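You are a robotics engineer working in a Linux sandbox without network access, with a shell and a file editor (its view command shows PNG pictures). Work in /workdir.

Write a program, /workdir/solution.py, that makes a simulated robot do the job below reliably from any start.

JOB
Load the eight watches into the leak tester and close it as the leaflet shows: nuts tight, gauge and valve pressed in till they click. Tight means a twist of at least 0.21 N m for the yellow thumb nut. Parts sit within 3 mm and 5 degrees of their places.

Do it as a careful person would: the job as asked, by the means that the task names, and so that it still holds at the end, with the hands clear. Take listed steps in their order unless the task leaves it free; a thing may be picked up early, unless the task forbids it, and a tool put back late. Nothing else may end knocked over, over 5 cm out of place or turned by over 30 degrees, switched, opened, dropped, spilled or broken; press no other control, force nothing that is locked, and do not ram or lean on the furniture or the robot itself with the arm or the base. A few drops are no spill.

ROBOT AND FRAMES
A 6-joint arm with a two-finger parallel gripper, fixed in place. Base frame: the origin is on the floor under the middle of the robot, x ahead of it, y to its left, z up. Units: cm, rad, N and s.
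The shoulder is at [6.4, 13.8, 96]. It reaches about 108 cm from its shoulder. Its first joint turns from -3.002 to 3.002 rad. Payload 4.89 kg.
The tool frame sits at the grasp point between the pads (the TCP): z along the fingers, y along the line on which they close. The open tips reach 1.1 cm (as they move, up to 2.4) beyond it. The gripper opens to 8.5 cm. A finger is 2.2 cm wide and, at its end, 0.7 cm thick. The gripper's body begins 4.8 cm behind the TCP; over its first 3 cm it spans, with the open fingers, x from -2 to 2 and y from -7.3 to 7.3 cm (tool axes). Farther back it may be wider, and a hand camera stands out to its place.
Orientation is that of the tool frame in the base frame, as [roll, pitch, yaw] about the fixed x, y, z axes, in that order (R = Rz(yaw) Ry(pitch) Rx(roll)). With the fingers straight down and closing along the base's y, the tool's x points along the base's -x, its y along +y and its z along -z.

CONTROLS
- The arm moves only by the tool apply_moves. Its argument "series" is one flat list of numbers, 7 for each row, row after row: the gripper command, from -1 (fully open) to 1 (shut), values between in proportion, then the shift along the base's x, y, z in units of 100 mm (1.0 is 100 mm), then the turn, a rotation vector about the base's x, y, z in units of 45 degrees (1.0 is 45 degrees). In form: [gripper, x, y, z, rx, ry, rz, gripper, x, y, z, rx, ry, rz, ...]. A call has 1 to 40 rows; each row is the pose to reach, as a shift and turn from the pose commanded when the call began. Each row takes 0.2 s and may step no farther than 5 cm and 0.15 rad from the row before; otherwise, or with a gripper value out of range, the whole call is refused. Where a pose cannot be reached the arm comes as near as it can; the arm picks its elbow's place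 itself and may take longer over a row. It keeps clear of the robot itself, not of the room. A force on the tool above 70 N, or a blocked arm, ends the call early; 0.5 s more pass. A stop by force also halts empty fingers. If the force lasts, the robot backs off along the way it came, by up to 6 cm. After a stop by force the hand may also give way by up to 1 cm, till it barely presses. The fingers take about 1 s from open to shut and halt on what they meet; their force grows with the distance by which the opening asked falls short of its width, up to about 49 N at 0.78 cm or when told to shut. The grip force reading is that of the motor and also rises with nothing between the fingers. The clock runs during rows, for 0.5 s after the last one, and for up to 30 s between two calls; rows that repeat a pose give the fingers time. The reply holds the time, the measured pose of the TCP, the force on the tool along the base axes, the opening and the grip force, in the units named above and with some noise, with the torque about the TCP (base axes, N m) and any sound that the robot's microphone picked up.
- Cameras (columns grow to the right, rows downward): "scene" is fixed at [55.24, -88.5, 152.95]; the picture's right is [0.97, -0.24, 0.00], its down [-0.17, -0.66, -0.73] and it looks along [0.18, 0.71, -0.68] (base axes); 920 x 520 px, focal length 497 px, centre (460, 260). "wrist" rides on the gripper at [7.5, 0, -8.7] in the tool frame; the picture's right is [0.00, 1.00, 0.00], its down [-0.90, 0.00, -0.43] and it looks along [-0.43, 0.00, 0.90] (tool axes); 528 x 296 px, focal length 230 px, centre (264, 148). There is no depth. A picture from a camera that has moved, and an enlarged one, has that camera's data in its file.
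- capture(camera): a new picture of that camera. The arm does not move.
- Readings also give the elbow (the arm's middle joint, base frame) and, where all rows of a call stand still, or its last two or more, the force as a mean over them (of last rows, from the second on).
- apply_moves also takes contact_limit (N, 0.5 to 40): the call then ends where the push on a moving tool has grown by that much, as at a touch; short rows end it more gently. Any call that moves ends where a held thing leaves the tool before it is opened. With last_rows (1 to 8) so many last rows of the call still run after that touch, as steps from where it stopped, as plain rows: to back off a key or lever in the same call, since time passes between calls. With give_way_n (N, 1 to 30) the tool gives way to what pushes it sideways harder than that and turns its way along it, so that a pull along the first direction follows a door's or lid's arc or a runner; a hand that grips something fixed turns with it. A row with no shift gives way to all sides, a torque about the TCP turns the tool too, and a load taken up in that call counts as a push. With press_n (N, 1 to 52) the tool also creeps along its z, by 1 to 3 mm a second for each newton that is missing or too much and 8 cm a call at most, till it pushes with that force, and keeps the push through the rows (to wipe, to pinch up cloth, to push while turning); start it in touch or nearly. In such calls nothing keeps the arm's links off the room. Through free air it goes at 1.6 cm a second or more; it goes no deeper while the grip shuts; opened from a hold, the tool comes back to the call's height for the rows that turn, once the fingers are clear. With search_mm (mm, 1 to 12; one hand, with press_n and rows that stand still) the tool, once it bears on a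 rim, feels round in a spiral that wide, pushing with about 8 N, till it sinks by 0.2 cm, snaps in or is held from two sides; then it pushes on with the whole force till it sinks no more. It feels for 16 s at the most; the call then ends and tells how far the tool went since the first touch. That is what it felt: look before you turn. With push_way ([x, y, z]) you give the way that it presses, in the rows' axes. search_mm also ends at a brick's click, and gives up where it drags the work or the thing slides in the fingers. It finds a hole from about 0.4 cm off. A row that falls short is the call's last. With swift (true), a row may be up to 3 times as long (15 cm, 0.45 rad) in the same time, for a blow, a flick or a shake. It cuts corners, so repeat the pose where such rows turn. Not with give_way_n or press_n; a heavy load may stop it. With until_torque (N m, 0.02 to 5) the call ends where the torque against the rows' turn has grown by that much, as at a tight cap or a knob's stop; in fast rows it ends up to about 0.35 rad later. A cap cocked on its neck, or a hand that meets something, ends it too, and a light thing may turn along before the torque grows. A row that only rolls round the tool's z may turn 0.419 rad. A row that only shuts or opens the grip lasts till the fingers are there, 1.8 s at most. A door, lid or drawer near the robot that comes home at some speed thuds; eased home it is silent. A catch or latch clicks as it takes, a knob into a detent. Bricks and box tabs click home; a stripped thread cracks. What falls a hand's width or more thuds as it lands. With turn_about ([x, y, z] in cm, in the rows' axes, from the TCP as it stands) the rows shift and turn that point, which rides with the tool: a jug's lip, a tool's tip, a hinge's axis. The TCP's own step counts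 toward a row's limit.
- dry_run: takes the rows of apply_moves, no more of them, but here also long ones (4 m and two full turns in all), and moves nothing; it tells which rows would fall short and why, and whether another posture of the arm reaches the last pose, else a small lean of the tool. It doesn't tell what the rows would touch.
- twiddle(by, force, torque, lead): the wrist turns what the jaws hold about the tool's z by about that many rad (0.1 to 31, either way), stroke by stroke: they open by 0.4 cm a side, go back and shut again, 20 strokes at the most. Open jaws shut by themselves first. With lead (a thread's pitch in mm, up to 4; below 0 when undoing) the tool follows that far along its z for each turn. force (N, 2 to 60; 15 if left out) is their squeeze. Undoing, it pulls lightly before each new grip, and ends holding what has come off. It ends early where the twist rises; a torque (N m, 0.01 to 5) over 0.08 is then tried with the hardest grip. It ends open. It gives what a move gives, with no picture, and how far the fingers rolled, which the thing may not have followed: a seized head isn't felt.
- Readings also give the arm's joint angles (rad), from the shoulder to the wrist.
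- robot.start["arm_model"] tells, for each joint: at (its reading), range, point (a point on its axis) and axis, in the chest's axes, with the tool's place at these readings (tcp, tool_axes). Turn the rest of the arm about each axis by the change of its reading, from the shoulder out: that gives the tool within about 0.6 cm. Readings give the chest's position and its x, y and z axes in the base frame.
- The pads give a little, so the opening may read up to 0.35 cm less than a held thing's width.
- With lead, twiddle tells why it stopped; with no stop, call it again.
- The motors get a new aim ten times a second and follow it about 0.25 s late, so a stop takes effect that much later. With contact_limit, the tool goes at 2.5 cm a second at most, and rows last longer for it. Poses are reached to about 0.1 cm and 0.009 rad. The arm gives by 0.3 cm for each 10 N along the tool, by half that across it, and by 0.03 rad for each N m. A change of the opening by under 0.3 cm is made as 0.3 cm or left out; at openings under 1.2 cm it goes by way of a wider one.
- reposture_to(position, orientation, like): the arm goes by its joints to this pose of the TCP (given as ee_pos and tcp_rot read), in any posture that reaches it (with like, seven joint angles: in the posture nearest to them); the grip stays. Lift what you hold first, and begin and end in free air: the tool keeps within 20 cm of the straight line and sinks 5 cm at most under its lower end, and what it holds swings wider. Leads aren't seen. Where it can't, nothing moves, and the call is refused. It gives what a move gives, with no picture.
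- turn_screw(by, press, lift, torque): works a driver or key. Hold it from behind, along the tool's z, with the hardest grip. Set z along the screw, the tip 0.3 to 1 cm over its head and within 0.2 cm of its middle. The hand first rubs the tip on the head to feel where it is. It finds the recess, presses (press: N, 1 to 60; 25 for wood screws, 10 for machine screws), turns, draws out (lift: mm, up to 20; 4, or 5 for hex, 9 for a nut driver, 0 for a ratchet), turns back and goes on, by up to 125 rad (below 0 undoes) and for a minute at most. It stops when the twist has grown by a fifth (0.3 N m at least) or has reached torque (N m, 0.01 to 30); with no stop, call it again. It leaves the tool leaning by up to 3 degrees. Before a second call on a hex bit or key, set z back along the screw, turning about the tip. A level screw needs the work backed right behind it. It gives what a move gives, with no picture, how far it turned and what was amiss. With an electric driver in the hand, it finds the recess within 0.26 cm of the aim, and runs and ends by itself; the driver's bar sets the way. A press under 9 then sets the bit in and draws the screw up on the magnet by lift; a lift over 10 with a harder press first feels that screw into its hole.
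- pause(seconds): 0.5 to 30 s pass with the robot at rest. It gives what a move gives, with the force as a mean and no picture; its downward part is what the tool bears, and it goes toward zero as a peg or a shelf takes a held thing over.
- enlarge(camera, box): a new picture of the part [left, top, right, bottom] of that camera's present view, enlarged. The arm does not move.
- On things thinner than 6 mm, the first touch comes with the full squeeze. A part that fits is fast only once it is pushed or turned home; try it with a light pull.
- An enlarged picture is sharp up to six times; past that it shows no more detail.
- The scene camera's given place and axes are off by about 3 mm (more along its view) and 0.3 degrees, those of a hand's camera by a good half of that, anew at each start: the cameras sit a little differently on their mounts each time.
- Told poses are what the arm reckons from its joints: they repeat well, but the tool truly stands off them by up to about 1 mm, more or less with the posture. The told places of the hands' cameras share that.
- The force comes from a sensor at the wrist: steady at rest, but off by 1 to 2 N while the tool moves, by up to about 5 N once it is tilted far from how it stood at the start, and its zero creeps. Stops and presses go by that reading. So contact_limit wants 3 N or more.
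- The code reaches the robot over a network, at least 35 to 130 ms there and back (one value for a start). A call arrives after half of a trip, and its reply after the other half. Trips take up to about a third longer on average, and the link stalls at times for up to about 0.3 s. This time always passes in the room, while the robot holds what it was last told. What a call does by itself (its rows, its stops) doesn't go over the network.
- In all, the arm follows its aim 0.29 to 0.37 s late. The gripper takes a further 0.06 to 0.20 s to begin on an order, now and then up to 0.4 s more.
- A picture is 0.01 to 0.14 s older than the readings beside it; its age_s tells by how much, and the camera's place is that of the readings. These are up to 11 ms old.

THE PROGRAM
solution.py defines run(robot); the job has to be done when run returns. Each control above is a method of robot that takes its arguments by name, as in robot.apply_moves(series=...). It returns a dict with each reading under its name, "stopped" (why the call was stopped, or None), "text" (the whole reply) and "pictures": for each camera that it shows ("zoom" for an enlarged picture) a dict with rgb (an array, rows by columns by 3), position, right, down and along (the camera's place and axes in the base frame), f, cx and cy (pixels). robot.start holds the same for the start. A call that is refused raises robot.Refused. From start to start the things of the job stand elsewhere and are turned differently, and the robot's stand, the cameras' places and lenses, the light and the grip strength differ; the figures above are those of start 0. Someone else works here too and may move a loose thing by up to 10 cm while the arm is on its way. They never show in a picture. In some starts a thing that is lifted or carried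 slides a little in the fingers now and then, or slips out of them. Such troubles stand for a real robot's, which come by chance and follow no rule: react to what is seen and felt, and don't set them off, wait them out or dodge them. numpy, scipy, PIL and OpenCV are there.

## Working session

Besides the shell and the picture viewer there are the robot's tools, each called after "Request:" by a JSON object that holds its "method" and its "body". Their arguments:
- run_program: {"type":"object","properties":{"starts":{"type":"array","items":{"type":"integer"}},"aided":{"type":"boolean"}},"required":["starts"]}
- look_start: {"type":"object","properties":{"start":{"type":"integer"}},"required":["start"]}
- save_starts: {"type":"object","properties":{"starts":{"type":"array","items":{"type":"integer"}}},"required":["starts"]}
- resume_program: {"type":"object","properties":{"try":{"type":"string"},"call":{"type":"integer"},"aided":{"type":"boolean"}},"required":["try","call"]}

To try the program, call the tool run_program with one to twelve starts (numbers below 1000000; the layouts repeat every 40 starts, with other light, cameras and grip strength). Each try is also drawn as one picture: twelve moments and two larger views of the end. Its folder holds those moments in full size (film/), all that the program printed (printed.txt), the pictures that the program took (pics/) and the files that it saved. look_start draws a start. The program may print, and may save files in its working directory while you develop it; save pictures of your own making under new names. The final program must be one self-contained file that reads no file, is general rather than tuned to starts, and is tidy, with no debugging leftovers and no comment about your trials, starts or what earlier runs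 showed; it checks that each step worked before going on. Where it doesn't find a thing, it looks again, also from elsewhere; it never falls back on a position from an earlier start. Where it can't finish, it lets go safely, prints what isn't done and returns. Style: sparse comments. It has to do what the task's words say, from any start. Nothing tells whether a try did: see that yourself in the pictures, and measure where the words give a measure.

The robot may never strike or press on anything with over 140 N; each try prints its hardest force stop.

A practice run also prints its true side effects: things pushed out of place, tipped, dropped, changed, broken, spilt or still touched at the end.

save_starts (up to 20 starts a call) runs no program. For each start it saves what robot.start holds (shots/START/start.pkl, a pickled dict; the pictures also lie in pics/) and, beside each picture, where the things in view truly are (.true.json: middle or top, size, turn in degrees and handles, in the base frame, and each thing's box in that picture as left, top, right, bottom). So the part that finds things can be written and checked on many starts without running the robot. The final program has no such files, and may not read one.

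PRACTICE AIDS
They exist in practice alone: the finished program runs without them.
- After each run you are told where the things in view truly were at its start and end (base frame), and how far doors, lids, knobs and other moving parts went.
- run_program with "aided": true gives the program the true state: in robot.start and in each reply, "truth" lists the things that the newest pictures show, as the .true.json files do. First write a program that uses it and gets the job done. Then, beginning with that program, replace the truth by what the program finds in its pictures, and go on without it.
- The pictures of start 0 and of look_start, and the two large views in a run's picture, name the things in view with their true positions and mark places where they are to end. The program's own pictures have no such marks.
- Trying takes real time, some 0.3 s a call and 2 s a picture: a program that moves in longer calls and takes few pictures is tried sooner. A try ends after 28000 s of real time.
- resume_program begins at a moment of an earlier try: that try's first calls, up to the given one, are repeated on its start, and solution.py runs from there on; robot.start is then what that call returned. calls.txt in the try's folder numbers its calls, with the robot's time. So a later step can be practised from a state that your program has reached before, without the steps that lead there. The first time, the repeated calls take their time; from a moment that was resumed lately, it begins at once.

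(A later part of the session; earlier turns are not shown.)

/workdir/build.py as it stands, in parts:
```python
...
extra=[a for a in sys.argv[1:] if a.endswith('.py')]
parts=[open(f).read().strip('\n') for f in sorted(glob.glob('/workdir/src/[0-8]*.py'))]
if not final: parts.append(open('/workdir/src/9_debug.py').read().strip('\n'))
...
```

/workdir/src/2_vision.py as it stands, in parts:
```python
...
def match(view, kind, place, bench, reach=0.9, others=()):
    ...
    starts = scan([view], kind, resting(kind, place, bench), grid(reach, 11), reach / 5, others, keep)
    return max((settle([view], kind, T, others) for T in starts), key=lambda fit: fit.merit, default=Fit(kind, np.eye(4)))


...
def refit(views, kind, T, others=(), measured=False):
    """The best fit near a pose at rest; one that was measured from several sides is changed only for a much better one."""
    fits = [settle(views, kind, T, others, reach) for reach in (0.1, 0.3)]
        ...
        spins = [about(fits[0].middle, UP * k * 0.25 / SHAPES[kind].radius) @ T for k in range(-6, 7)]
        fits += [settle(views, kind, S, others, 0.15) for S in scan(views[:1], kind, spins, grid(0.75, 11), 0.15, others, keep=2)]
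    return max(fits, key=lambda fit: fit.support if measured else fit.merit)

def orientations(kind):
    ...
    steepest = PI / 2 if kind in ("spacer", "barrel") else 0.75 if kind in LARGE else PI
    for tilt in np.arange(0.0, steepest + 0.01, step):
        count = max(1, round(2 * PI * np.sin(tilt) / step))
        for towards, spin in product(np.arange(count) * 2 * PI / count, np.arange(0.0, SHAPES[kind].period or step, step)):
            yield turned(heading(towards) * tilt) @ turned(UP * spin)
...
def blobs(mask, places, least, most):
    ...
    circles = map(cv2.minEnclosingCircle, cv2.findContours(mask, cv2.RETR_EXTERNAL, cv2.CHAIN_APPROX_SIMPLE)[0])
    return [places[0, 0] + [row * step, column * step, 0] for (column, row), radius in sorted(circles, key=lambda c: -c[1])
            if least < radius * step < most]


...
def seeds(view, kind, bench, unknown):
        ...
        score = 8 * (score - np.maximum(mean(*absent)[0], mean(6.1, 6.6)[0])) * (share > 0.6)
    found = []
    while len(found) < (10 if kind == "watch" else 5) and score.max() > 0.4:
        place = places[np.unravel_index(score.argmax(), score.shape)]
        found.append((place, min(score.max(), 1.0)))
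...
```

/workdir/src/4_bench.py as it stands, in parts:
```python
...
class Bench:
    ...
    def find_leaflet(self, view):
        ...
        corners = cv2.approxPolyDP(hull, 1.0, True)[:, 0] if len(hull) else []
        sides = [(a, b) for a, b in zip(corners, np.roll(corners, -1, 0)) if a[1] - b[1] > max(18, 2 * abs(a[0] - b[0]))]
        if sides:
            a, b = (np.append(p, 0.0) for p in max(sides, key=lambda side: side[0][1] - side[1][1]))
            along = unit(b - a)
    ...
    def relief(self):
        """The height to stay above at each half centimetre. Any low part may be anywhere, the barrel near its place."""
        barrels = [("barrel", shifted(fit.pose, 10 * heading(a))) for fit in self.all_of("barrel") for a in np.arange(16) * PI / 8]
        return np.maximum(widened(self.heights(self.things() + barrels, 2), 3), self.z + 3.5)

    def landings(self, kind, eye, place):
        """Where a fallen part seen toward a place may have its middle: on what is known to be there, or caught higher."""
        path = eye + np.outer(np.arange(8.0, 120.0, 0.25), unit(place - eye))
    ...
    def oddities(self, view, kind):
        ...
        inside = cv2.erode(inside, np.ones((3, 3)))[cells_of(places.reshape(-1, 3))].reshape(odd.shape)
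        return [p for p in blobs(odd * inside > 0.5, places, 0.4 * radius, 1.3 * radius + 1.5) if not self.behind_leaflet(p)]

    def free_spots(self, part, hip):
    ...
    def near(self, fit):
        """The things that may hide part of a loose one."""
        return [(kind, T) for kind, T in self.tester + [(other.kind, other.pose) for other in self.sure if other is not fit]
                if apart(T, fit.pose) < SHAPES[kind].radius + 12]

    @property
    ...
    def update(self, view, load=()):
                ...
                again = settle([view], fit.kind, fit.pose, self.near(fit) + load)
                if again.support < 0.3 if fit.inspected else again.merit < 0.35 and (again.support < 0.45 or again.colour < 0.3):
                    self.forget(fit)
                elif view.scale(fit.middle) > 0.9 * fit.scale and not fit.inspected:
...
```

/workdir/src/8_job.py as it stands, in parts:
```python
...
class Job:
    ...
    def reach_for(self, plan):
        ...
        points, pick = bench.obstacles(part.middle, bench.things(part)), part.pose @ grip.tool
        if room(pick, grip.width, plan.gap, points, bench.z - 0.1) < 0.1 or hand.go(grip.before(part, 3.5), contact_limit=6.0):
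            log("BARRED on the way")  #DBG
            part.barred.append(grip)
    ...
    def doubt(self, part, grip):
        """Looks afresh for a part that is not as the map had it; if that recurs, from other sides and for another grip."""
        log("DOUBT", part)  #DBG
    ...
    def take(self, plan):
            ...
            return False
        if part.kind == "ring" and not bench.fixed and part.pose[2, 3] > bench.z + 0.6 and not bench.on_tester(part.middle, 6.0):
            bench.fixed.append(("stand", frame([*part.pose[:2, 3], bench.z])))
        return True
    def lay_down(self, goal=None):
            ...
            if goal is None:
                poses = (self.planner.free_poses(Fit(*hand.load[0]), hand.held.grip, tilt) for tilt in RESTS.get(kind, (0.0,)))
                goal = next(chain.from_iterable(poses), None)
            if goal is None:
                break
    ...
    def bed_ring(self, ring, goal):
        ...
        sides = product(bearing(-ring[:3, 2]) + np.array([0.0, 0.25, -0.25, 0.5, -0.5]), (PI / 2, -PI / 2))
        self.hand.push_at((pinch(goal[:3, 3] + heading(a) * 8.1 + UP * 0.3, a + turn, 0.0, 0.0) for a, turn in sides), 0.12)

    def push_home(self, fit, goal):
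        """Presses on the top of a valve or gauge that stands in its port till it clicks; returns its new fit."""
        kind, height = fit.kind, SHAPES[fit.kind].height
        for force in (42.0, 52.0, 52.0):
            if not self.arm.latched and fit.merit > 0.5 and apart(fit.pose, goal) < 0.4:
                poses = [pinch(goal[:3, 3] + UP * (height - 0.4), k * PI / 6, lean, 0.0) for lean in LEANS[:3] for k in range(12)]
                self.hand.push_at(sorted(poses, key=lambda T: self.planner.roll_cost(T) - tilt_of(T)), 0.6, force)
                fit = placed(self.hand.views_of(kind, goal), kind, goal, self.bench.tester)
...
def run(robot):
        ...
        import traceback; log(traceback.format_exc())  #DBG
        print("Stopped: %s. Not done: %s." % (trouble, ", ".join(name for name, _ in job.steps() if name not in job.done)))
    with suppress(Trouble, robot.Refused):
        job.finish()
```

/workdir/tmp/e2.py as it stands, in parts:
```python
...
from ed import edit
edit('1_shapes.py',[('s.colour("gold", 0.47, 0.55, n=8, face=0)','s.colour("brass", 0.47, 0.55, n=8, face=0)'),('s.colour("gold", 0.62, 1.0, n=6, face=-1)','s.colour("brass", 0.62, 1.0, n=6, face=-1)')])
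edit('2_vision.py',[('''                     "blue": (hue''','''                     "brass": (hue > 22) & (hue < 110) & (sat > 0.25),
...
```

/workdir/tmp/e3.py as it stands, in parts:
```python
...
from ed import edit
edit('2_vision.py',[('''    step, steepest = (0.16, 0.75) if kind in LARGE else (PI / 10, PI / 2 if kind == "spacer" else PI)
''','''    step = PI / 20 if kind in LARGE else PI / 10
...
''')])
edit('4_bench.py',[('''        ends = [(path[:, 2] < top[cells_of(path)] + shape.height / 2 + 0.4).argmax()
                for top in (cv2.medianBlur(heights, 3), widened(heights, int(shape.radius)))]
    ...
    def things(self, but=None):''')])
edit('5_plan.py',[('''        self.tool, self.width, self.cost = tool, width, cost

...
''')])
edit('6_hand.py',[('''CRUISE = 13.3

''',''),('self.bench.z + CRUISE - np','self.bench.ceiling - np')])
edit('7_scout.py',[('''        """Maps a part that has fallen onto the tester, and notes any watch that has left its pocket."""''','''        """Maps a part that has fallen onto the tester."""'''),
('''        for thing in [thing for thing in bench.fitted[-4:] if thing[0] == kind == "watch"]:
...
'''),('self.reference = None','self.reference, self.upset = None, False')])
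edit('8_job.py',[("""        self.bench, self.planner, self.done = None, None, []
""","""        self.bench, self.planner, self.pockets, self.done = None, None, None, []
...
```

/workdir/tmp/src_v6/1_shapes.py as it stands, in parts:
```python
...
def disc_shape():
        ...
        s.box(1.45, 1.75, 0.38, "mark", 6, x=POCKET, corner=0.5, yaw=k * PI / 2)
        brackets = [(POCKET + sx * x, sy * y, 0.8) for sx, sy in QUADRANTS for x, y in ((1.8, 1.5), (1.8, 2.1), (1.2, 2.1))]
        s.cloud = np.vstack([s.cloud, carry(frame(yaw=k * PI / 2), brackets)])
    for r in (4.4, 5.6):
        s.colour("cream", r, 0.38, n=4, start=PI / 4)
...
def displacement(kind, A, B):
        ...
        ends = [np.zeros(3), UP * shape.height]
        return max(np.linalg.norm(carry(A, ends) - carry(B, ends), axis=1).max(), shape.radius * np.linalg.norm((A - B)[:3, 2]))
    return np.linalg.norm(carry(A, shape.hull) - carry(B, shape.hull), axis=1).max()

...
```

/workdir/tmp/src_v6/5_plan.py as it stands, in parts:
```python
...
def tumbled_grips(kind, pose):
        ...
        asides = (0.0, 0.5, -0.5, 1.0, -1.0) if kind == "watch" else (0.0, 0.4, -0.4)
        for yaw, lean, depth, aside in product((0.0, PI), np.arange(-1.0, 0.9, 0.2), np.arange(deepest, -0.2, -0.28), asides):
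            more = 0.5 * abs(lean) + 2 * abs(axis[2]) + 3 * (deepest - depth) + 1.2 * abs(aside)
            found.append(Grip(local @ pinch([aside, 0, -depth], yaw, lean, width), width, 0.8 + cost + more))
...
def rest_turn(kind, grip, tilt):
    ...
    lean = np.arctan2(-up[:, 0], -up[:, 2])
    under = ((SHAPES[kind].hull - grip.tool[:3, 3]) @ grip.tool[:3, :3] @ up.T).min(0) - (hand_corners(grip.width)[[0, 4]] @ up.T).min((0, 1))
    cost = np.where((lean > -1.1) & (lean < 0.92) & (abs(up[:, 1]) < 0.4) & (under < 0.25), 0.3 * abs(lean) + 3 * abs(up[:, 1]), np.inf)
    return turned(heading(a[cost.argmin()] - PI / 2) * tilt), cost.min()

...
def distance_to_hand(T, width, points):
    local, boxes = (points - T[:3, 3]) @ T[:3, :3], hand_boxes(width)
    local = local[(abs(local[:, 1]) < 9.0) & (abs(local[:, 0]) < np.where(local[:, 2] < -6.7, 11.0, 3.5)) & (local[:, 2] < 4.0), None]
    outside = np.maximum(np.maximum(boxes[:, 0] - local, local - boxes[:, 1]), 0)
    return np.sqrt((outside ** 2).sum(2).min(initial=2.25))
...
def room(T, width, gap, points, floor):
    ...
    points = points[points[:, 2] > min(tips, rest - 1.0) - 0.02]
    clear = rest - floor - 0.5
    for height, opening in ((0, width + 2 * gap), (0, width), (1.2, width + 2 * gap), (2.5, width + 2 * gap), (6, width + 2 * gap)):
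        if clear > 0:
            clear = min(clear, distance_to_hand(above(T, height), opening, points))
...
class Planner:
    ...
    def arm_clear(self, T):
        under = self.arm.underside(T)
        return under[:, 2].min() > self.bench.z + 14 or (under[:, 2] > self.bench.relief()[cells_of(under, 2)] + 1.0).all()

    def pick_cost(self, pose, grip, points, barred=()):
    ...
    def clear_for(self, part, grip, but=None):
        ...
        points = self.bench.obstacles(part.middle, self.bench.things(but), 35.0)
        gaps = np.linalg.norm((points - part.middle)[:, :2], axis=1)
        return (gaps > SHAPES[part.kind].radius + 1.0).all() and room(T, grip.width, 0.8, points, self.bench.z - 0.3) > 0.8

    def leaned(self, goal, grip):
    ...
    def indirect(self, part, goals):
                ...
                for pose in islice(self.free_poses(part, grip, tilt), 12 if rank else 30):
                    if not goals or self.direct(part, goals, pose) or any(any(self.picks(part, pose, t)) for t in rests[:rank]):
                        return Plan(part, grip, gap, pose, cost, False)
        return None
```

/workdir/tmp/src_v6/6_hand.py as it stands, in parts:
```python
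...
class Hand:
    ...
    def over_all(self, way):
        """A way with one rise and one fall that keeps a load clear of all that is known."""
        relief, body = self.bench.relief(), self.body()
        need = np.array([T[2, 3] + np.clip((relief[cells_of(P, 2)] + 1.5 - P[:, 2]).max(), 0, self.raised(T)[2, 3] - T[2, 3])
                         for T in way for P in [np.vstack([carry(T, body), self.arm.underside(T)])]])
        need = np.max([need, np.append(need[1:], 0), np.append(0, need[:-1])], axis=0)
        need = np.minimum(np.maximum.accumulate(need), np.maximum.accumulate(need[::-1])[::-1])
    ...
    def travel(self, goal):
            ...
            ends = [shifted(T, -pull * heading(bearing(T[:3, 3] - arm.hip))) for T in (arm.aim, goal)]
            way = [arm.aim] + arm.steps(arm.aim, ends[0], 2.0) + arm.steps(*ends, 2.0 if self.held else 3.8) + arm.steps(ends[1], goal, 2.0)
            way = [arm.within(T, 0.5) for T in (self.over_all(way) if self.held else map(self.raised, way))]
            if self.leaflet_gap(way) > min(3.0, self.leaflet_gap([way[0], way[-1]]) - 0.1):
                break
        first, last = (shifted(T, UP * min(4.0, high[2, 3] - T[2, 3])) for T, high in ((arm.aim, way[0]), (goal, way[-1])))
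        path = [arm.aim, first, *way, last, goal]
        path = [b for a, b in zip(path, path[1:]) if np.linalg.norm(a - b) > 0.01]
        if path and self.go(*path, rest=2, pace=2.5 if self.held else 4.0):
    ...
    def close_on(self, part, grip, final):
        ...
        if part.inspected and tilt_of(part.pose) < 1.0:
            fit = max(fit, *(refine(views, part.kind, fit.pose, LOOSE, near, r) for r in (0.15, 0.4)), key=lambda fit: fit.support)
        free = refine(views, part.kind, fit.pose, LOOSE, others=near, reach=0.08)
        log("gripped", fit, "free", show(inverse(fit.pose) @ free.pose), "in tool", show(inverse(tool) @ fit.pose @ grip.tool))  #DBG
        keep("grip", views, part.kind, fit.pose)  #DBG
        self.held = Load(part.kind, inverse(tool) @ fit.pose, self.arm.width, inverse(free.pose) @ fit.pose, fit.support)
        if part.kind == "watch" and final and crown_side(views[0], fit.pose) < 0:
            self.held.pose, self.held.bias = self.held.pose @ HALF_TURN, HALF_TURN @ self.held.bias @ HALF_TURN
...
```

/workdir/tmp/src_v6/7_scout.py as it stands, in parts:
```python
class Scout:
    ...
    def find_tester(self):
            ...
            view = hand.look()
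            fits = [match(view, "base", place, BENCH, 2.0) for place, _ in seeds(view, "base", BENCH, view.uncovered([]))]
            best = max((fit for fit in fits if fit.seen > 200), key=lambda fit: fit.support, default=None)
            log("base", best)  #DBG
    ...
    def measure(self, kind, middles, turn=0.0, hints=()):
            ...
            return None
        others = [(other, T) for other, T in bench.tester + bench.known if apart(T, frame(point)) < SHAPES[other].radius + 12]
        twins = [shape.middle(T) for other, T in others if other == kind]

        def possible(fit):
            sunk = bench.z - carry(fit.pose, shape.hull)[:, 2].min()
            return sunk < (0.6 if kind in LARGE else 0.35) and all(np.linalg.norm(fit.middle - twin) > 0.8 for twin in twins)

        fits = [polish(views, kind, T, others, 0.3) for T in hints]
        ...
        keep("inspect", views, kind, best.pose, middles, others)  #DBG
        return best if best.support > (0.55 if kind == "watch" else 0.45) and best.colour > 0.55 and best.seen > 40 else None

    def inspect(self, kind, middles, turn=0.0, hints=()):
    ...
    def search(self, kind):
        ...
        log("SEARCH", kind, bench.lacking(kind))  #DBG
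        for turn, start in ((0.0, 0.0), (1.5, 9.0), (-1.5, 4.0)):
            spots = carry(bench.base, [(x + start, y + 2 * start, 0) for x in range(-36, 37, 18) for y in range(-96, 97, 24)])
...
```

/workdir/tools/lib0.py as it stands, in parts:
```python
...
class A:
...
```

```bash
cd /workdir && cp solution.py tmp/final_before_tidy.py && python3 - <<'E'
import sys
sys.path.insert(0,'/workdir/tools')
from ed import edit
edit('1_shapes.py',[
("""        brackets = [(POCKET + sx * x, sy * y, 0.8) for sx, sy in QUADRANTS for x, y in ((1.8, 1.5), (1.8, 2.1), (1.2, 2.1))]
""","""        brackets = [(POCKET + sx * x, sy * y, 0.8)
                    for sx, sy in QUADRANTS for x, y in ((1.8, 1.5), (1.8, 2.1), (1.2, 2.1))]
"""),
("""        return max(np.linalg.norm(carry(A, ends) - carry(B, ends), axis=1).max(), shape.radius * np.linalg.norm((A - B)[:3, 2]))
""","""        tipping = shape.radius * np.linalg.norm((A - B)[:3, 2])
        return max(np.linalg.norm(carry(A, ends) - carry(B, ends), axis=1).max(), tipping)
""")])
edit('2_vision.py',[
("""    return max((settle([view], kind, T, others) for T in starts), key=lambda fit: fit.merit, default=Fit(kind, np.eye(4)))
""","""    fits = [settle([view], kind, T, others) for T in starts]
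    return max(fits, key=lambda fit: fit.merit, default=Fit(kind, np.eye(4)))
"""),
('''"""The best fit near a pose at rest; one that was measured from several sides is changed only for a much better one."""''',
 '''"""The best fit near a pose at rest; a pose measured from several sides is kept while it fits."""'''),
("""        fits += [settle(views, kind, S, others, 0.15) for S in scan(views[:1], kind, spins, grid(0.75, 11), 0.15, others, keep=2)]
""","""        starts = scan(views[:1], kind, spins, grid(0.75, 11), 0.15, others, keep=2)
        fits += [settle(views, kind, S, others, 0.15) for S in starts]
"""),
("""    for tilt in np.arange(0.0, steepest + 0.01, step):
""","""    spins = np.arange(0.0, SHAPES[kind].period or step, step)
    for tilt in np.arange(0.0, steepest + 0.01, step):
"""),
("""product(np.arange(count) * 2 * PI / count, np.arange(0.0, SHAPES[kind].period or step, step)):""","""product(np.arange(count) * 2 * PI / count, spins):"""),
("""    return [places[0, 0] + [row * step, column * step, 0] for (column, row), radius in sorted(circles, key=lambda c: -c[1])
            if least < radius * step < most]
""","""    return [places[0, 0] + [row * step, column * step, 0]
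            for (column, row), radius in sorted(circles, key=lambda c: -c[1]) if least < radius * step < most]
""")])
edit('4_bench.py',[
("""        sides = [(a, b) for a, b in zip(corners, np.roll(corners, -1, 0)) if a[1] - b[1] > max(18, 2 * abs(a[0] - b[0]))]
""","""        sides = [(a, b) for a, b in zip(corners, np.roll(corners, -1, 0))
                 if a[1] - b[1] > max(18, 2 * abs(a[0] - b[0]))]
"""),
("""        barrels = [("barrel", shifted(fit.pose, 10 * heading(a))) for fit in self.all_of("barrel") for a in np.arange(16) * PI / 8]
""","""        barrels = [("barrel", shifted(fit.pose, 10 * heading(a)))
                   for fit in self.all_of("barrel") for a in np.arange(16) * PI / 8]
"""),
('''"""Where a fallen part seen toward a place may have its middle: on what is known to be there, or caught higher."""''',
 '''"""Where a fallen part seen toward a place may have its middle: on what lies there, or caught higher."""'''),
("""        return [p for p in blobs(odd * inside > 0.5, places, 0.4 * radius, 1.3 * radius + 1.5) if not self.behind_leaflet(p)]
""","""        spots = blobs(odd * inside > 0.5, places, 0.4 * radius, 1.3 * radius + 1.5)
        return [spot for spot in spots if not self.behind_leaflet(spot)]
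"""),
("""        return [(kind, T) for kind, T in self.tester + [(other.kind, other.pose) for other in self.sure if other is not fit]
                if apart(T, fit.pose) < SHAPES[kind].radius + 12]
""","""        things = self.tester + [(other.kind, other.pose) for other in self.sure if other is not fit]
        return [(kind, T) for kind, T in things if apart(T, fit.pose) < SHAPES[kind].radius + 12]
"""),
("""                if again.support < 0.3 if fit.inspected else again.merit < 0.35 and (again.support < 0.45 or again.colour < 0.3):
""","""                unlike = again.merit < 0.35 and (again.support < 0.45 or again.colour < 0.3)
                if again.support < 0.3 if fit.inspected else unlike:
""")])
edit('5_plan.py',[
("""    found = []
    for lean, k, offset, lift in product({side * lean for lean in leans for side in (1, -1)}, range(count), {radius, -radius}, lifts):
""","""    found, both_ways = [], {side * lean for lean in leans for side in (1, -1)}
    for lean, k, offset, lift in product(both_ways, range(count), {radius, -radius}, lifts):
"""),
("""        for yaw, lean, depth, aside in product((0.0, PI), np.arange(-1.0, 0.9, 0.2), np.arange(deepest, -0.2, -0.28), asides):
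""","""        depths = np.arange(deepest, -0.2, -0.28)
        for yaw, lean, depth, aside in product((0.0, PI), np.arange(-1.0, 0.9, 0.2), depths, asides):
"""),
("""    under = ((SHAPES[kind].hull - grip.tool[:3, 3]) @ grip.tool[:3, :3] @ up.T).min(0) - (hand_corners(grip.width)[[0, 4]] @ up.T).min((0, 1))
    cost = np.where((lean > -1.1) & (lean < 0.92) & (abs(up[:, 1]) < 0.4) & (under < 0.25), 0.3 * abs(lean) + 3 * abs(up[:, 1]), np.inf)
""","""    foot = ((SHAPES[kind].hull - grip.tool[:3, 3]) @ grip.tool[:3, :3] @ up.T).min(0)
    tips = (hand_corners(grip.width)[[0, 4]] @ up.T).min((0, 1))
    possible = (lean > -1.1) & (lean < 0.92) & (abs(up[:, 1]) < 0.4) & (foot - tips < 0.25)
    cost = np.where(possible, 0.3 * abs(lean) + 3 * abs(up[:, 1]), np.inf)
"""),
("""    local = local[(abs(local[:, 1]) < 9.0) & (abs(local[:, 0]) < np.where(local[:, 2] < -6.7, 11.0, 3.5)) & (local[:, 2] < 4.0), None]
""","""    x, y, z = local.T
    local = local[(abs(y) < 9.0) & (abs(x) < np.where(z < -6.7, 11.0, 3.5)) & (z < 4.0), None]
"""),
("""    clear = rest - floor - 0.5
    for height, opening in ((0, width + 2 * gap), (0, width), (1.2, width + 2 * gap), (2.5, width + 2 * gap), (6, width + 2 * gap)):
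""","""    clear, wide = rest - floor - 0.5, width + 2 * gap
    for height, opening in ((0, wide), (0, width), (1.2, wide), (2.5, wide), (6, wide)):
"""),
("""        return under[:, 2].min() > self.bench.z + 14 or (under[:, 2] > self.bench.relief()[cells_of(under, 2)] + 1.0).all()
""","""        if under[:, 2].min() > self.bench.z + 14:
            return True
        return (under[:, 2] > self.bench.relief()[cells_of(under, 2)] + 1.0).all()
"""),
("""        gaps = np.linalg.norm((points - part.middle)[:, :2], axis=1)
        return (gaps > SHAPES[part.kind].radius + 1.0).all() and room(T, grip.width, 0.8, points, self.bench.z - 0.3) > 0.8
""","""        free = np.linalg.norm((points - part.middle)[:, :2], axis=1) > SHAPES[part.kind].radius + 1.0
        return free.all() and room(T, grip.width, 0.8, points, self.bench.z - 0.3) > 0.8
"""),
("""                    if not goals or self.direct(part, goals, pose) or any(any(self.picks(part, pose, t)) for t in rests[:rank]):
""","""                    onward = (any(self.picks(part, pose, better)) for better in rests[:rank])
                    if not goals or self.direct(part, goals, pose) or any(onward):
""")])
edit('6_hand.py',[
("""        relief, body = self.bench.relief(), self.body()
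        need = np.array([T[2, 3] + np.clip((relief[cells_of(P, 2)] + 1.5 - P[:, 2]).max(), 0, self.raised(T)[2, 3] - T[2, 3])
                         for T in way for P in [np.vstack([carry(T, body), self.arm.underside(T)])]])
""","""        relief, body, need = self.bench.relief(), self.body(), []
        for T in way:
            P = np.vstack([carry(T, body), self.arm.underside(T)])
            lack = (relief[cells_of(P, 2)] + 1.5 - P[:, 2]).max()
            need.append(np.clip(T[2, 3] + lack, T[2, 3], self.raised(T)[2, 3]))
"""),
("""            way = [arm.aim] + arm.steps(arm.aim, ends[0], 2.0) + arm.steps(*ends, 2.0 if self.held else 3.8) + arm.steps(ends[1], goal, 2.0)
""","""            across = arm.steps(*ends, 2.0 if self.held else 3.8)
            way = [arm.aim] + arm.steps(arm.aim, ends[0], 2.0) + across + arm.steps(ends[1], goal, 2.0)
"""),
("""        first, last = (shifted(T, UP * min(4.0, high[2, 3] - T[2, 3])) for T, high in ((arm.aim, way[0]), (goal, way[-1])))
""","""        first, last = (shifted(T, UP * min(4.0, high[2, 3] - T[2, 3]))
                       for T, high in ((arm.aim, way[0]), (goal, way[-1])))
"""),
("""            fit = max(fit, *(refine(views, part.kind, fit.pose, LOOSE, near, r) for r in (0.15, 0.4)), key=lambda fit: fit.support)
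""","""            shifts = [refine(views, part.kind, fit.pose, LOOSE, near, reach) for reach in (0.15, 0.4)]
            fit = max(fit, *shifts, key=lambda fit: fit.support)
"""),
("""        self.held = Load(part.kind, inverse(tool) @ fit.pose, self.arm.width, inverse(free.pose) @ fit.pose, fit.support)
""","""        bias = inverse(free.pose) @ fit.pose
        self.held = Load(part.kind, inverse(tool) @ fit.pose, self.arm.width, bias, fit.support)
""")])
edit('7_scout.py',[
("""            fits = [match(view, "base", place, BENCH, 2.0) for place, _ in seeds(view, "base", BENCH, view.uncovered([]))]
""","""            likely = seeds(view, "base", BENCH, view.uncovered([]))
            fits = [match(view, "base", place, BENCH, 2.0) for place, _ in likely]
"""),
("""        others = [(other, T) for other, T in bench.tester + bench.known if apart(T, frame(point)) < SHAPES[other].radius + 12]
""","""        others = [(other, T) for other, T in bench.tester + bench.known
                  if apart(T, frame(point)) < SHAPES[other].radius + 12]
"""),
("""            return sunk < (0.6 if kind in LARGE else 0.35) and all(np.linalg.norm(fit.middle - twin) > 0.8 for twin in twins)
""","""            new = all(np.linalg.norm(fit.middle - twin) > 0.8 for twin in twins)
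            return new and sunk < (0.6 if kind in LARGE else 0.35)
"""),
("""        return best if best.support > (0.55 if kind == "watch" else 0.45) and best.colour > 0.55 and best.seen > 40 else None
""","""        good = best.support > (0.55 if kind == "watch" else 0.45) and best.colour > 0.55 and best.seen > 40
        return best if good else None
"""),
("""        for turn, start in ((0.0, 0.0), (1.5, 9.0), (-1.5, 4.0)):
            spots = carry(bench.base, [(x + start, y + 2 * start, 0) for x in range(-36, 37, 18) for y in range(-96, 97, 24)])
            spots = [p for p in spots if bench.inland(p) > -2 and not bench.behind_leaflet(p) and np.linalg.norm((p - self.arm.hip)[:2]) < 112]
""","""        for turn, shift in ((0.0, 0.0), (1.5, 9.0), (-1.5, 4.0)):
            raster = [(x + shift, y + 2 * shift, 0) for x in range(-36, 37, 18) for y in range(-96, 97, 24)]
            spots = [p for p in carry(bench.base, raster) if bench.inland(p) > -2 and not bench.behind_leaflet(p)
                     and np.linalg.norm((p - self.arm.hip)[:2]) < 112]
""")])
edit('8_job.py',[
("""        if room(pick, grip.width, plan.gap, points, bench.z - 0.1) < 0.1 or hand.go(grip.before(part, 3.5), contact_limit=6.0):
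""","""        cramped = room(pick, grip.width, plan.gap, points, bench.z - 0.1) < 0.1
        if cramped or hand.go(grip.before(part, 3.5), contact_limit=6.0):
"""),
('''"""Looks afresh for a part that is not as the map had it; if that recurs, from other sides and for another grip."""''',
 '''"""Looks afresh for a part that is not as the map had it; if that recurs, from other sides."""'''),
("""        if part.kind == "ring" and not bench.fixed and part.pose[2, 3] > bench.z + 0.6 and not bench.on_tester(part.middle, 6.0):
""","""        on_stand = part.kind == "ring" and part.pose[2, 3] > bench.z + 0.6 and not bench.on_tester(part.middle, 6.0)
        if on_stand and not bench.fixed:
"""),
("""                poses = (self.planner.free_poses(Fit(*hand.load[0]), hand.held.grip, tilt) for tilt in RESTS.get(kind, (0.0,)))
""","""                poses = (self.planner.free_poses(Fit(*hand.load[0]), hand.held.grip, tilt)
                         for tilt in RESTS.get(kind, (0.0,)))
"""),
("""        self.hand.push_at((pinch(goal[:3, 3] + heading(a) * 8.1 + UP * 0.3, a + turn, 0.0, 0.0) for a, turn in sides), 0.12)
""","""        poses = [pinch(goal[:3, 3] + heading(a) * 8.1 + UP * 0.3, a + turn, 0.0, 0.0) for a, turn in sides]
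        self.hand.push_at(poses, 0.12)
"""),
("""                poses = [pinch(goal[:3, 3] + UP * (height - 0.4), k * PI / 6, lean, 0.0) for lean in LEANS[:3] for k in range(12)]
""","""                poses = [pinch(top, k * PI / 6, lean, 0.0) for lean in LEANS[:3] for k in range(12)]
"""),
("""        kind, height = fit.kind, SHAPES[fit.kind].height
""","""        kind, top = fit.kind, goal[:3, 3] + UP * (SHAPES[fit.kind].height - 0.4)
"""),
("""        print("Stopped: %s. Not done: %s." % (trouble, ", ".join(name for name, _ in job.steps() if name not in job.done)))
""","""        left = ", ".join(name for name, _ in job.steps() if name not in job.done)
        print(f"Stopped: {trouble}. Not done: {left}.")
""")])
E
python3 build.py final && python3 tools/lint.py; grep -n -B1 '"""' solution.py | grep -v '^--' | paste - - | sed -E 's/^[0-9]+-\s*//; s/\(.*\):\s*[0-9]+:\s*/ /' | cut -c1-150
```

```text
unused top ['run']
2273 lines; docstrings 128 comments 7 longest 120 over120 0 triple blank 0
1:"""Loads eight watches into the leak tester and closes it. Units: cm, rad, N."""	18-class Trouble(Exception):
19:    """A step that cannot be finished."""	22-class Setback(Trouble):
23:    """A mishap after which a step may be tried again."""	26-class Slipped(Trouble):
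27:    """The held part has left the fingers."""	74-def about(pivot, turn):
75:    """The motion that turns things about a point."""	92-def pointing(yaw, lean=0.0):
93:    """Fingers down and leaning toward yaw, with the camera behind them."""	100-class Shape:
101:    """A part's edges, round sides, solid cores and colours, with z up from its foot."""	113-    def outline(self, P, T, kind):
114:        """Adds a counter-clockwise, level curve; kind tells which faces meet in it."""	145-    def solid(self, rim, z0, z1, hollow=False):
146:        """A convex prism for the hand to keep clear of."""	161-    def colour(self, name, r, z, n=12, start=0.0, face=1):
162:        """Coloured spots on a face that looks up (1), outward (0) or down (-1)."""	169-    def facing(self, eye):
170:        """Points and tangents of the edges that face an eye in the part's frame."""	184-    def silhouette(self, eye, n=48):
185:        """Points and tangents around a rounded, convex body."""	196-    def hides(self, points, eye, grow):
197:        """Which points (in the part's frame) lie behind its cores."""	411-def displacement(kind, A, B):
412:    """The farthest that a point of a part moves between two poses; a round part may spin freely."""	421-def tip_reach(width):
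422:    """How far the fingertips stand beyond the TCP."""	427-def hand_boxes(width):
428:    """The hand as boxes (low corner, high corner) in the tool frame."""	445-class View:
446:    """A picture with its camera; mount is the hand camera's offset from its given place."""	493-    def edges(self, kind, T, others=()):
494:        """The visible edge points of a part, their pixels and their normals in the picture."""	508-    def grain(self, blur):
509:        """Edge direction (as a doubled angle) times a saturating edge strength."""	523-    def offsets(self, uv, normal, reach):
524:        """How far along each normal the nearest clear edge lies, and whether there is one."""	540-    def slopes(self, P, normal):
541:        """How far each edge moves along its normal for a shift of its point."""	564-    def uncovered(self, things):
565:        """The pixels that show neither the hand nor one of the things."""	576-    def plan(self, image, z, step):
577:        """An image redrawn as seen from above at height z, with the place of each cell."""	588-class Fit:
589:    """A part's pose with the share of its edges (support) and colours that agree."""	619-def scan(views, kind, poses, shifts, step, others=(), ke
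620:    """The best of the poses, each tried at every shift."""	636-def refine(views, kind, T, spread=FLAT, others=(), reach=0.25):
637:    """Pulls a pose onto the edges; spread is how far it may shift and turn along each axis."""	692-def resting(kind, place, bench):
693:    """The ways in which a part may lie with its middle over a place."""	704-def match(view, kind, place, bench, reach=0.9, others=()):
705:    """Fits a part that lies about at a place."""	712-def settle(views, kind, T, others=(), reach=0.3):
713:    """Refines the pose of a part at rest."""	718-def refit(views, kind, T, others=(), measured=False):
719:    """The best fit near a pose at rest; a pose measured from several sides is kept while it fits."""	730-def orientations(kind):
731:    """Evenly spread ways in which a part may have come to lie."""	746-def lookalikes(views, fit, others):
747:    """The fits of a small part that lies the other way up."""	752-def locate(views, kind, middle, others):
753:    """Fits of a part that lies in any way about a point, apart from the known ones."""	768-def blobs(mask, places, least, most):
769:    """The middles of the patches of a plan whose radii lie within bounds, largest first."""	778-def changed(view, before, places):
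779:    """Where two pictures from the same standpoint differ, on a plan, whatever their exposure."""	790-def placed(views, kind, goal, others):
791:    """The pose of a part that should be at its goal."""	798-def crown_side(view, T):
799:    """1 if a watch has its crown on its +x side, else -1; the camera faces one of its long sides."""	817-def seeds(view, kind, bench, unknown):
818:    """Likely places of a kind of part among the unknown pixels, with their scores."""	844-def calibrate(views, base):
845:    """The hand camera's mount and the base's pose that fit all views of the base together."""	869-class Arm:
870:    """Straight moves of the tool, with the commanded pose kept track of."""	895-    def posture(self, p, z):
896:        """The wrist's centre from the hip, the arm's heading and the way of the link before the wrist."""	901-    def underside(self, T):
902:        """Points along the underside of the wrist and forearm."""	909-    def solve(self, p, z):
910:        """Spare reach, and the tool's x axis at zero roll, for a TCP and finger direction."""	926-    def within(self, T, margin=0.8):
927:        """A pose drawn toward the robot until it is within reach."""	962-    def move(self, *goals, pace=4.0, rest=1, **options):
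963:        """Goes through the goals; returns why the arm stopped early, or None."""	980-    def nearest(self, poses):
981:        """The point of a path that the tool got to."""	990-    def resync(self):
991:        """In free air the tool stands where it is commanded."""	1002-    def latched(self):
1003:        """Whether a catch was heard to take, and not to let go again."""	1007-    def empty(self):
1008:        """Whether the fingers have come as far as they were told to."""	1018-def mat_cells(view):
1019:    """The cells of the bench's plane in which a picture shows the green mat."""	1044-class Bench:
1045:    """What is known to lie where: the tester with its fitted parts, the loose parts, the leaflet."""	1058-    def inland(self, place):
1059:        """How far a place lies inside the mat's border."""	1062-    def find_leaflet(self, view):
1063:        """Takes the lower edge of the large bare patch behind the tester for the leaflet's foot."""	1094-    def ceiling(self):
1095:        """A height at which the hand passes over everything."""	1121-    def relief(self):
1122:        """The height to stay above at each half centimetre. Any low part may be anywhere, the barrel near its place."""	1127-    def landings(se
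1128:        """Where a fallen part seen toward a place may have its middle: on what lies there, or caught higher."""	1136-    def oddities(self, view
1137:        """The places at which a picture shows something that is not on the map."""	1150-    def free_spots(self, part, hip):
1151:        """Clear places on the mat that are easy to reach, the ones nearest to a part first."""	1160-    def near(self, fit):
1161:        """The things that may hide part of a loose one."""	1173-    def shown(self, view, fit, load):
1174:        """The share of a part that a picture has in view."""	1184-    def update(self, view, load=()):
1185:        """Checks the known parts that a picture shows and adds the ones that are new."""	1216-    def examine(self, fit, views, afresh=False):
1217:        """Measures a part in close pictures; False if they do not bear it out."""	1229-    def enter(self, fit):
1230:        """Maps a part that was measured from several sides."""	1239-    def neighbours(self, fit):
1240:        """The loose parts that may be in the way of the hand, nearest first."""	1245-    def wanted(self, kind, load=()):
1246:        """How many parts of a kind must lie about."""	1260-class Grip:
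1261:    """A way to hold a part: the tool's pose in the part's frame, the part's width, and a cost."""	1266-    def before(self, part, distance):
1267:        """A tool pose on the way in to a part; a barrel on its side is entered through its open end."""	1277-def pinch(spot, yaw, lean, width):
1278:    """The tool with the lowest corner of its pads at the height of a spot and the pads over it."""	1288-def above(pick, height):
1289:    """A pose on the way down to a pick, along which the fingers pass the part."""	1293-def lying_grips(kind, pose, final):
1294:    """Grips on a valve or gauge that lies on its side."""	1329-def tumbled_grips(kind, pose):
1330:    """Pinches on a small part that lies in any way, also shallow and off its middle."""	1350-def grips(kind, pose, final):
1351:    """The ways to take a part, cheapest first; by the final ones it can be fitted."""	1362-def rest_turn(kind, grip, tilt):
1363:    """How a held part is turned to be set down with a tilt, and how awkward that is for the hand."""	1374-def laid(kind, R, spot):
1375:    """A part's pose when it rests with its middle over a spot."""	1393-def room(T, width, gap, points, floor):
1394:    """The clearance of the hand coming down to a pose with a gap on either side of a part."""	1407-class Plan:
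1408:    """How a part is taken (with a gap at each finger) and where it is put."""	1414-class Planner:
1415:    """Chooses grips that the arm reaches and that keep the hand clear of all else."""	1426-    def pick_cost(self, pose, grip, points, barred=()
1427:        """The cost of a pick and the gap to leave at each finger."""	1441-    def best_goal(self, kind, grip, goals, others=()):
1442:        """The cheapest of a part's allowed poses for a grip, with its cost."""	1455-    def direct(self, part, goals, pose=None):
1456:        """The best plan that takes a part straight to one of its goals."""	1469-    def free_poses(self, part, grip, tilt):
1470:        """Resting poses on clear spots of the mat at which a grip can be let go, nearest first."""	1479-    def clear_for(self, part, grip, but=
1480:        """Whether a part and the arm that sets it down have room."""	1488-    def leaned(self, goal, grip):
1489:        """A goal at the edge of the arm's reach, tipped just enough for the hand to get there."""	1497-    def picks(self, part, pose, tilt):
1498:        """Cost, gap and grip of the picks from a pose after which a part can be set down with a tilt."""	1506-    def indirect(self, part, goals
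1507:        """A plan that lays a part down where it can be taken afresh, and nearer to upright if it has tumbled."""	1520-class Load:
1521:    """A held part: its pose in the tool frame and how it looked when it was taken."""	1531-class Hand:
1532:    """The gripper with its camera: looks, travels, takes, presses and lets go."""	1541-    def look(self, point=None, span=0.0):
1542:        """A picture, enlarged so that it shows a span on all sides of a point."""	1553-    def views_of(self, kind, T, held=False):
1554:        """Close pictures of a part. A held part rides with the camera, so they are tied to the tool."""	1565-    def facing(self, point, distanc
1566:        """A tool pose from which the camera has a point in clear view."""	1581-    def views_around(self, point, span, start):
1582:        """Pictures of a place from three sides from which little hides it."""	1600-    def load(self):
1601:        """The held part where it is now."""	1604-    def body(self):
1605:        """Points of the hand and its load, in the tool frame."""	1618-    def over_all(self, way):
1619:        """A way with one rise and one fall that keeps a load clear of all that is known."""	1641-    def travel(self, goal):
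1642:        """Goes up, across above everything on the bench, and down to a goal."""	1662-    def close_on(self, part, grip, final):
1663:        """Shuts the fingers and measures how the part sits between them; False if it is not there."""	1681-    def has_slid(self):
1682:        """Measures the load again and tells whether it has moved in the fingers."""	1701-    def holding_at(self, goal, height=0.0):
1702:        """The tool pose that has the load at a height over its goal."""	1708-    def lower(self, goal, start, force=6.0):
1709:        """Brings the load down onto its goal till it touches; returns the height that is left."""	1715-    def press(self, force, rows=8, **opti
1716:        """Pushes straight down, then eases off."""	1721-    def push_at(self, poses, clearance, force=0.0):
1722:        """Touches or presses with the shut fingers at the first of some poses that has room."""	1741-class Scout:
1742:    """Makes the map of the bench, and finds the parts that are not where it has them."""	1769-    def survey(self):
1770:        """Finds the leaflet, gauges the hand's camera on the tester, and maps the loose parts."""	1800-    def record(self):
1801:        """Keeps a picture of the tester as it should be."""	1804-    def check_tester(self, kind, turn):
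1805:        """Maps a part that has fallen onto the tester."""	1819-    def measure(self, kind, middles, turn=0.0, hints=()):
1820:        """How a part lies that has its middle near one of some points, or None."""	1852-    def search(self, kind):
1853:        """Looks on the tester, where a part was last seen, and all over the mat, till all of its kind are known."""	1879-    def check_seat(self
1880:        """Looks whether a part that went missing blocks a seat."""	1894-class Seat:
1895:    """A kind of part, the poses in which it may end, and the height at which it meets its guide."""	1904-    def goal_of(self, T):
1905:        """The goal in which a part with a pose sits, or None."""	1928-    def choose(self, kind, goals):
1929:        """The next pick toward a goal: straight in, by way of a free spot, or to make room."""	1947-    def reach_for(self, plan):
1948:        """Brings the open fingers just over a part and measures it; False if things are not as planned."""	1970-    def doubt(self, part, grip):
1971:        """Looks afresh for a part that is not as the map had it; if that recurs, from other sides."""	1984-    def take(self, plan):
1985:        """Picks a part up; returns False if that did not work."""	2004-    def lay_down(self, goal=None):
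2005:        """Sets the load on a free spot of the mat; returns its pose there."""	2031-    def fill(self, seat):
2032:        """Fits parts till a seat is full, starting afresh whenever something goes amiss."""	2063-    def restore_watches(self):
2064:        """Looks at each uncovered watch after a fall, and puts back any that was knocked out of its pocket."""	2079-    def accept_fallen(self, 
2080:        """Leaves a part that needs no more than to lie in its seat where it has fallen into it."""	2089-    def insert(self, seat):
2090:        """Brings the load into its seat and lets go; returns its pose there, or None if it did not go in."""	2117-    def fasten(self, kind, goa
2118:        """What a part needs once it touches its seat."""	2131-    def turn_nut(self, angle, torque, stops=1):
2132:        """Screws the nut between the fingers down; tells whether that ended at the torque."""	2144-    def bed_ring(self, ring, goal):
2145:        """Presses the ring down on the side where it hangs on the boss."""	2150-    def push_home(self, fit, goal):
2151:        """Presses on the top of a valve or gauge that stands in its port till it clicks; returns its new fit."""	2160-    def confirm(self, seat
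2161:        """Checks in pictures that a part sits in its place, else maps it as loose; False if it is not to be seen."""	2190-    def around(self, z
2191:        """The poses at a spot of the tester, turned in equal steps."""	2203-    def fit_nuts(self):
2204:        """Runs all nuts down before any is tightened, so that the lid stays level."""	2212-    def tighten(self, index):
2213:        """Turns a fitted nut till the twist is reached, and sees that it then bears on the lid."""	2248-    def finish(self):
2249:        """Sets down whatever is still held and takes the hand clear."""	
```

```bash
cd /workdir && python3 - <<'E'
import re,glob
drop="about facing silhouette hides tip_reach edges uncovered scan resting match settle orientations lookalikes placed underside within nearest mat_cells inland ceiling oddities free_spots near shown enter neighbours wanted lying_grips tumbled_grips laid Plan Planner best_goal direct free_poses clear_for look views_around load body travel holding_at press record check_tester check_seat take fasten around finish survey Hand Scout Arm solid hand_boxes blobs seeds update choose".split()
n=0
for f in glob.glob('src/[0-8]*.py'):
    s=open(f).read()
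    s,k=re.subn(r'((?:def|class) (?:%s)\b[^\n]*:\n)\s*"""[^\n]*"""\n+'%'|'.join(drop),r'\1',s)
    n+=k; open(f,'w').write(s)
print(n)
E
python3 build.py final && python3 tools/lint.py && sed -n '/^class Arm/,+8p;/^class Hand/,+8p;/^class Plan:/,+12p' solution.py && tail -45 solution.py && grep -n '^\s*#' solution.py
```

```text
61
unused top ['run']
2207 lines; docstrings 67 comments 7 longest 120 over120 0 triple blank 0
class Arm:
    def __init__(self, robot):
        self.robot, self.state = robot, robot.start
        model = robot.start["arm_model"]
        point, side = np.array(model["point"]), np.array(model["axis"][1])

        def length(a, b):
            return np.linalg.norm(np.cross(point[b] - point[a], side))

class Plan:
    def __init__(self, part, grip, gap, goal, cost, final):
        self.part, self.grip, self.gap, self.goal, self.cost, self.final = part, grip, gap, goal, cost, final


class Planner:
    def __init__(self, arm, bench):
        self.arm, self.bench = arm, bench

    def arm_clear(self, T):
        under = self.arm.underside(T)
        if under[:, 2].min() > self.bench.z + 14:
            return True
class Hand:
    def __init__(self, robot):
        self.robot, self.arm = robot, Arm(robot)
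        self.optics = View(robot.start["pictures"]["wrist"])
        self.lens = inverse(self.arm.pose) @ self.optics.given
        self.mount, self.gain, self.level = np.eye(4), 1.0, 70.0
        self.bench, self.held = None, None

    def look(self, point=None, span=0.0):
            fit = placed(hand.views_of("nut", seated), "nut", seated, bench.tester[:-3])
            bench.fitted[index] = "nut", shifted(nut, UP * (fit.pose[2, 3] - nut[2, 3]))
            if tight and fit.merit > 0.5 and fit.pose[2, 3] < seated[2, 3] + 0.3:
                return
        raise Trouble("a nut did not get tight")

    def steps(self):
        return [("ring", lambda: self.fit_part("ring", PLATE_TOP, BOSS_TOP + 0.2)),
                ("lower disc", lambda: self.fit_part("disc", BOSS_TOP, POST_TOP, 4)),
                ("lower watches", self.load_watches),
                ("lower spacer", lambda: self.fit_part("spacer", 4.4, POST_TOP)),
                ("upper disc", lambda: self.fit_part("disc", 5.6, POST_TOP, 4)),
                ("upper watches", self.load_watches),
                ("upper spacer", lambda: self.fit_part("spacer", 7.2, POST_TOP)),
                ("barrel", lambda: self.fit_part("barrel", 2.1, STUD_TOP)),
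                ("lid", lambda: self.fit_part("lid", LID_SEAT, STUD_TOP - 0.4, 3)),
                ("nuts", self.fit_nuts),
                ("valve", lambda: self.fit_part("valve", PORT[2] - 1.0, PORT[2], 24, PORT)),
                ("gauge", lambda: self.fit_part("gauge", LID_SEAT + 2.5, LID_SEAT + 3.5))]

    def finish(self):
        hand, arm = self.hand, self.arm
        if hand.held:
            with suppress(Exception):
                self.lay_down()
        if hand.held and not arm.empty:
            arm.move(shifted(arm.aim, UP * (self.bench.z - arm.aim[2, 3])), pace=0.5, contact_limit=4.0)
        hand.held = None
        arm.open(arm.width + 0.8)
        if self.bench:
            hand.withdraw()


def run(robot):
    job = Job(robot)
    try:
        job.begin()
        for name, step in job.steps():
            step()
            job.done.append(name)
    except Exception as trouble:
        left = ", ".join(name for name, _ in job.steps() if name not in job.done)
        print(f"Stopped: {trouble}. Not done: {left}.")
    with suppress(Trouble, robot.Refused):
        job.finish()
398:# The height at which a small part is widest.
673:# Tilt, height of the stem's tip, and the distance from there to the bulk, of parts on their side.
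791:# Colour, height, and the radii between which the colour is present and absent.
1216:# Width between the pads, height of the fingertips over the foot, distance from the axis, number of headings.
1221:# The tilts at which a part may be set down, best first. From the small ones it tips upright.
1827:# The push that the pads can pass on without sliding.
1829:# The height at which a part has arrived when it touches, if not nearly none.
```

```bash
cd /workdir && cp -r src tmp/src_v7; cat tmp/drop.py; ls tmp/cfg*.py; cat tmp/cfg2.py
```

```text
import random
RNG = random.Random()
_go = Hand.go
DROPS = Counter()


def test_go(self, *goals, **options):
    """Practice only: lets go on purpose on the way to the tester, to exercise the recovery."""
    if self.held and len(goals) > 6 and self.bench.on_tester(goals[-1][:3, 3], 3.0):
        kind = self.held.kind
        key = kind, len(self.bench.fitted)
        if not DROPS:
            RNG.seed(SEED + int(abs(self.bench.base[:2, 3]).sum()))
            DROPS[None] = 1
        DROPS[key] += 1
        if DROPS[key] == 1 and RNG.random() < CHANCE.get(kind, 0):
            over = [k for k, T in enumerate(goals) if self.bench.on_tester((T @ self.held.pose)[:3, 3], 0.0)]
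            k = RNG.choice(over) if over and RNG.random() < OVER else RNG.randrange(1, len(goals))
            _go(self, *goals[:k + 1], **options)
            if kind in SMALL and RNG.random() < TUMBLE:
                T = self.arm.aim
                S = about(T[:3, 3], T[:3, 1] * RNG.choice((-1, 1)) * RNG.uniform(0.3, 0.7)) @ T
                self.arm.move(self.arm.within(self.raised(S) if not self.bench.on_tester(T[:3, 3], 10) else self.raised(shifted(S, UP * 2))))
            self.arm.grip = max(-1.0, 1 - (self.held.width + 1.6) / 4.23)
            self.arm.move(*goals[k + 1:k + 3] if self.arm.aim is goals[k] else [self.arm.aim], rest=4, pace=2.5)
            log("TESTDROP", kind)
            raise Slipped
    return _go(self, *goals, **options)


Hand.go = test_go
_choose = Job.choose


def test_choose(self, kind, goals):
    for p in [p for p in self.bench.loose if p.inspected and tilt_of(p.pose) > 0.5 and p.kind == kind == "watch" and not self.bench.on_tester(p.middle, 1.0)]:
        plan = self.planner.direct(p, goals) or self.planner.indirect(p, goals)
        log("TESTRIGHT", p, plan is not None)
        if plan:
            return plan
    return _choose(self, kind, goals)


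Job.choose = test_choose
tmp/cfg.py
tmp/cfg2.py
SEED, OVER, TUMBLE = 2, 0.6, 0.7
CHANCE = dict(disc=0.5, barrel=0.9, lid=0.9, valve=0.9, gauge=0.9, nut=0.35, spacer=0.35, watch=0.08)
```

```bash
cd /workdir && cat > tmp/giveup.py <<'E'
_insert, _lay = Job.insert, Job.lay_down


def bad_insert(self, seat):
    if seat.kind == "disc":
        if self.bench.base[0, 3] > 80:
            def no_room(goal=None):
                raise Trouble("no room")
            self.lay_down = no_room
        self.hand.withdraw()
        raise IndexError("practice fault")
    return _insert(self, seat)


Job.insert = bad_insert
E
python3 build.py fast tmp/giveup.py
```

```text
(no output)
```

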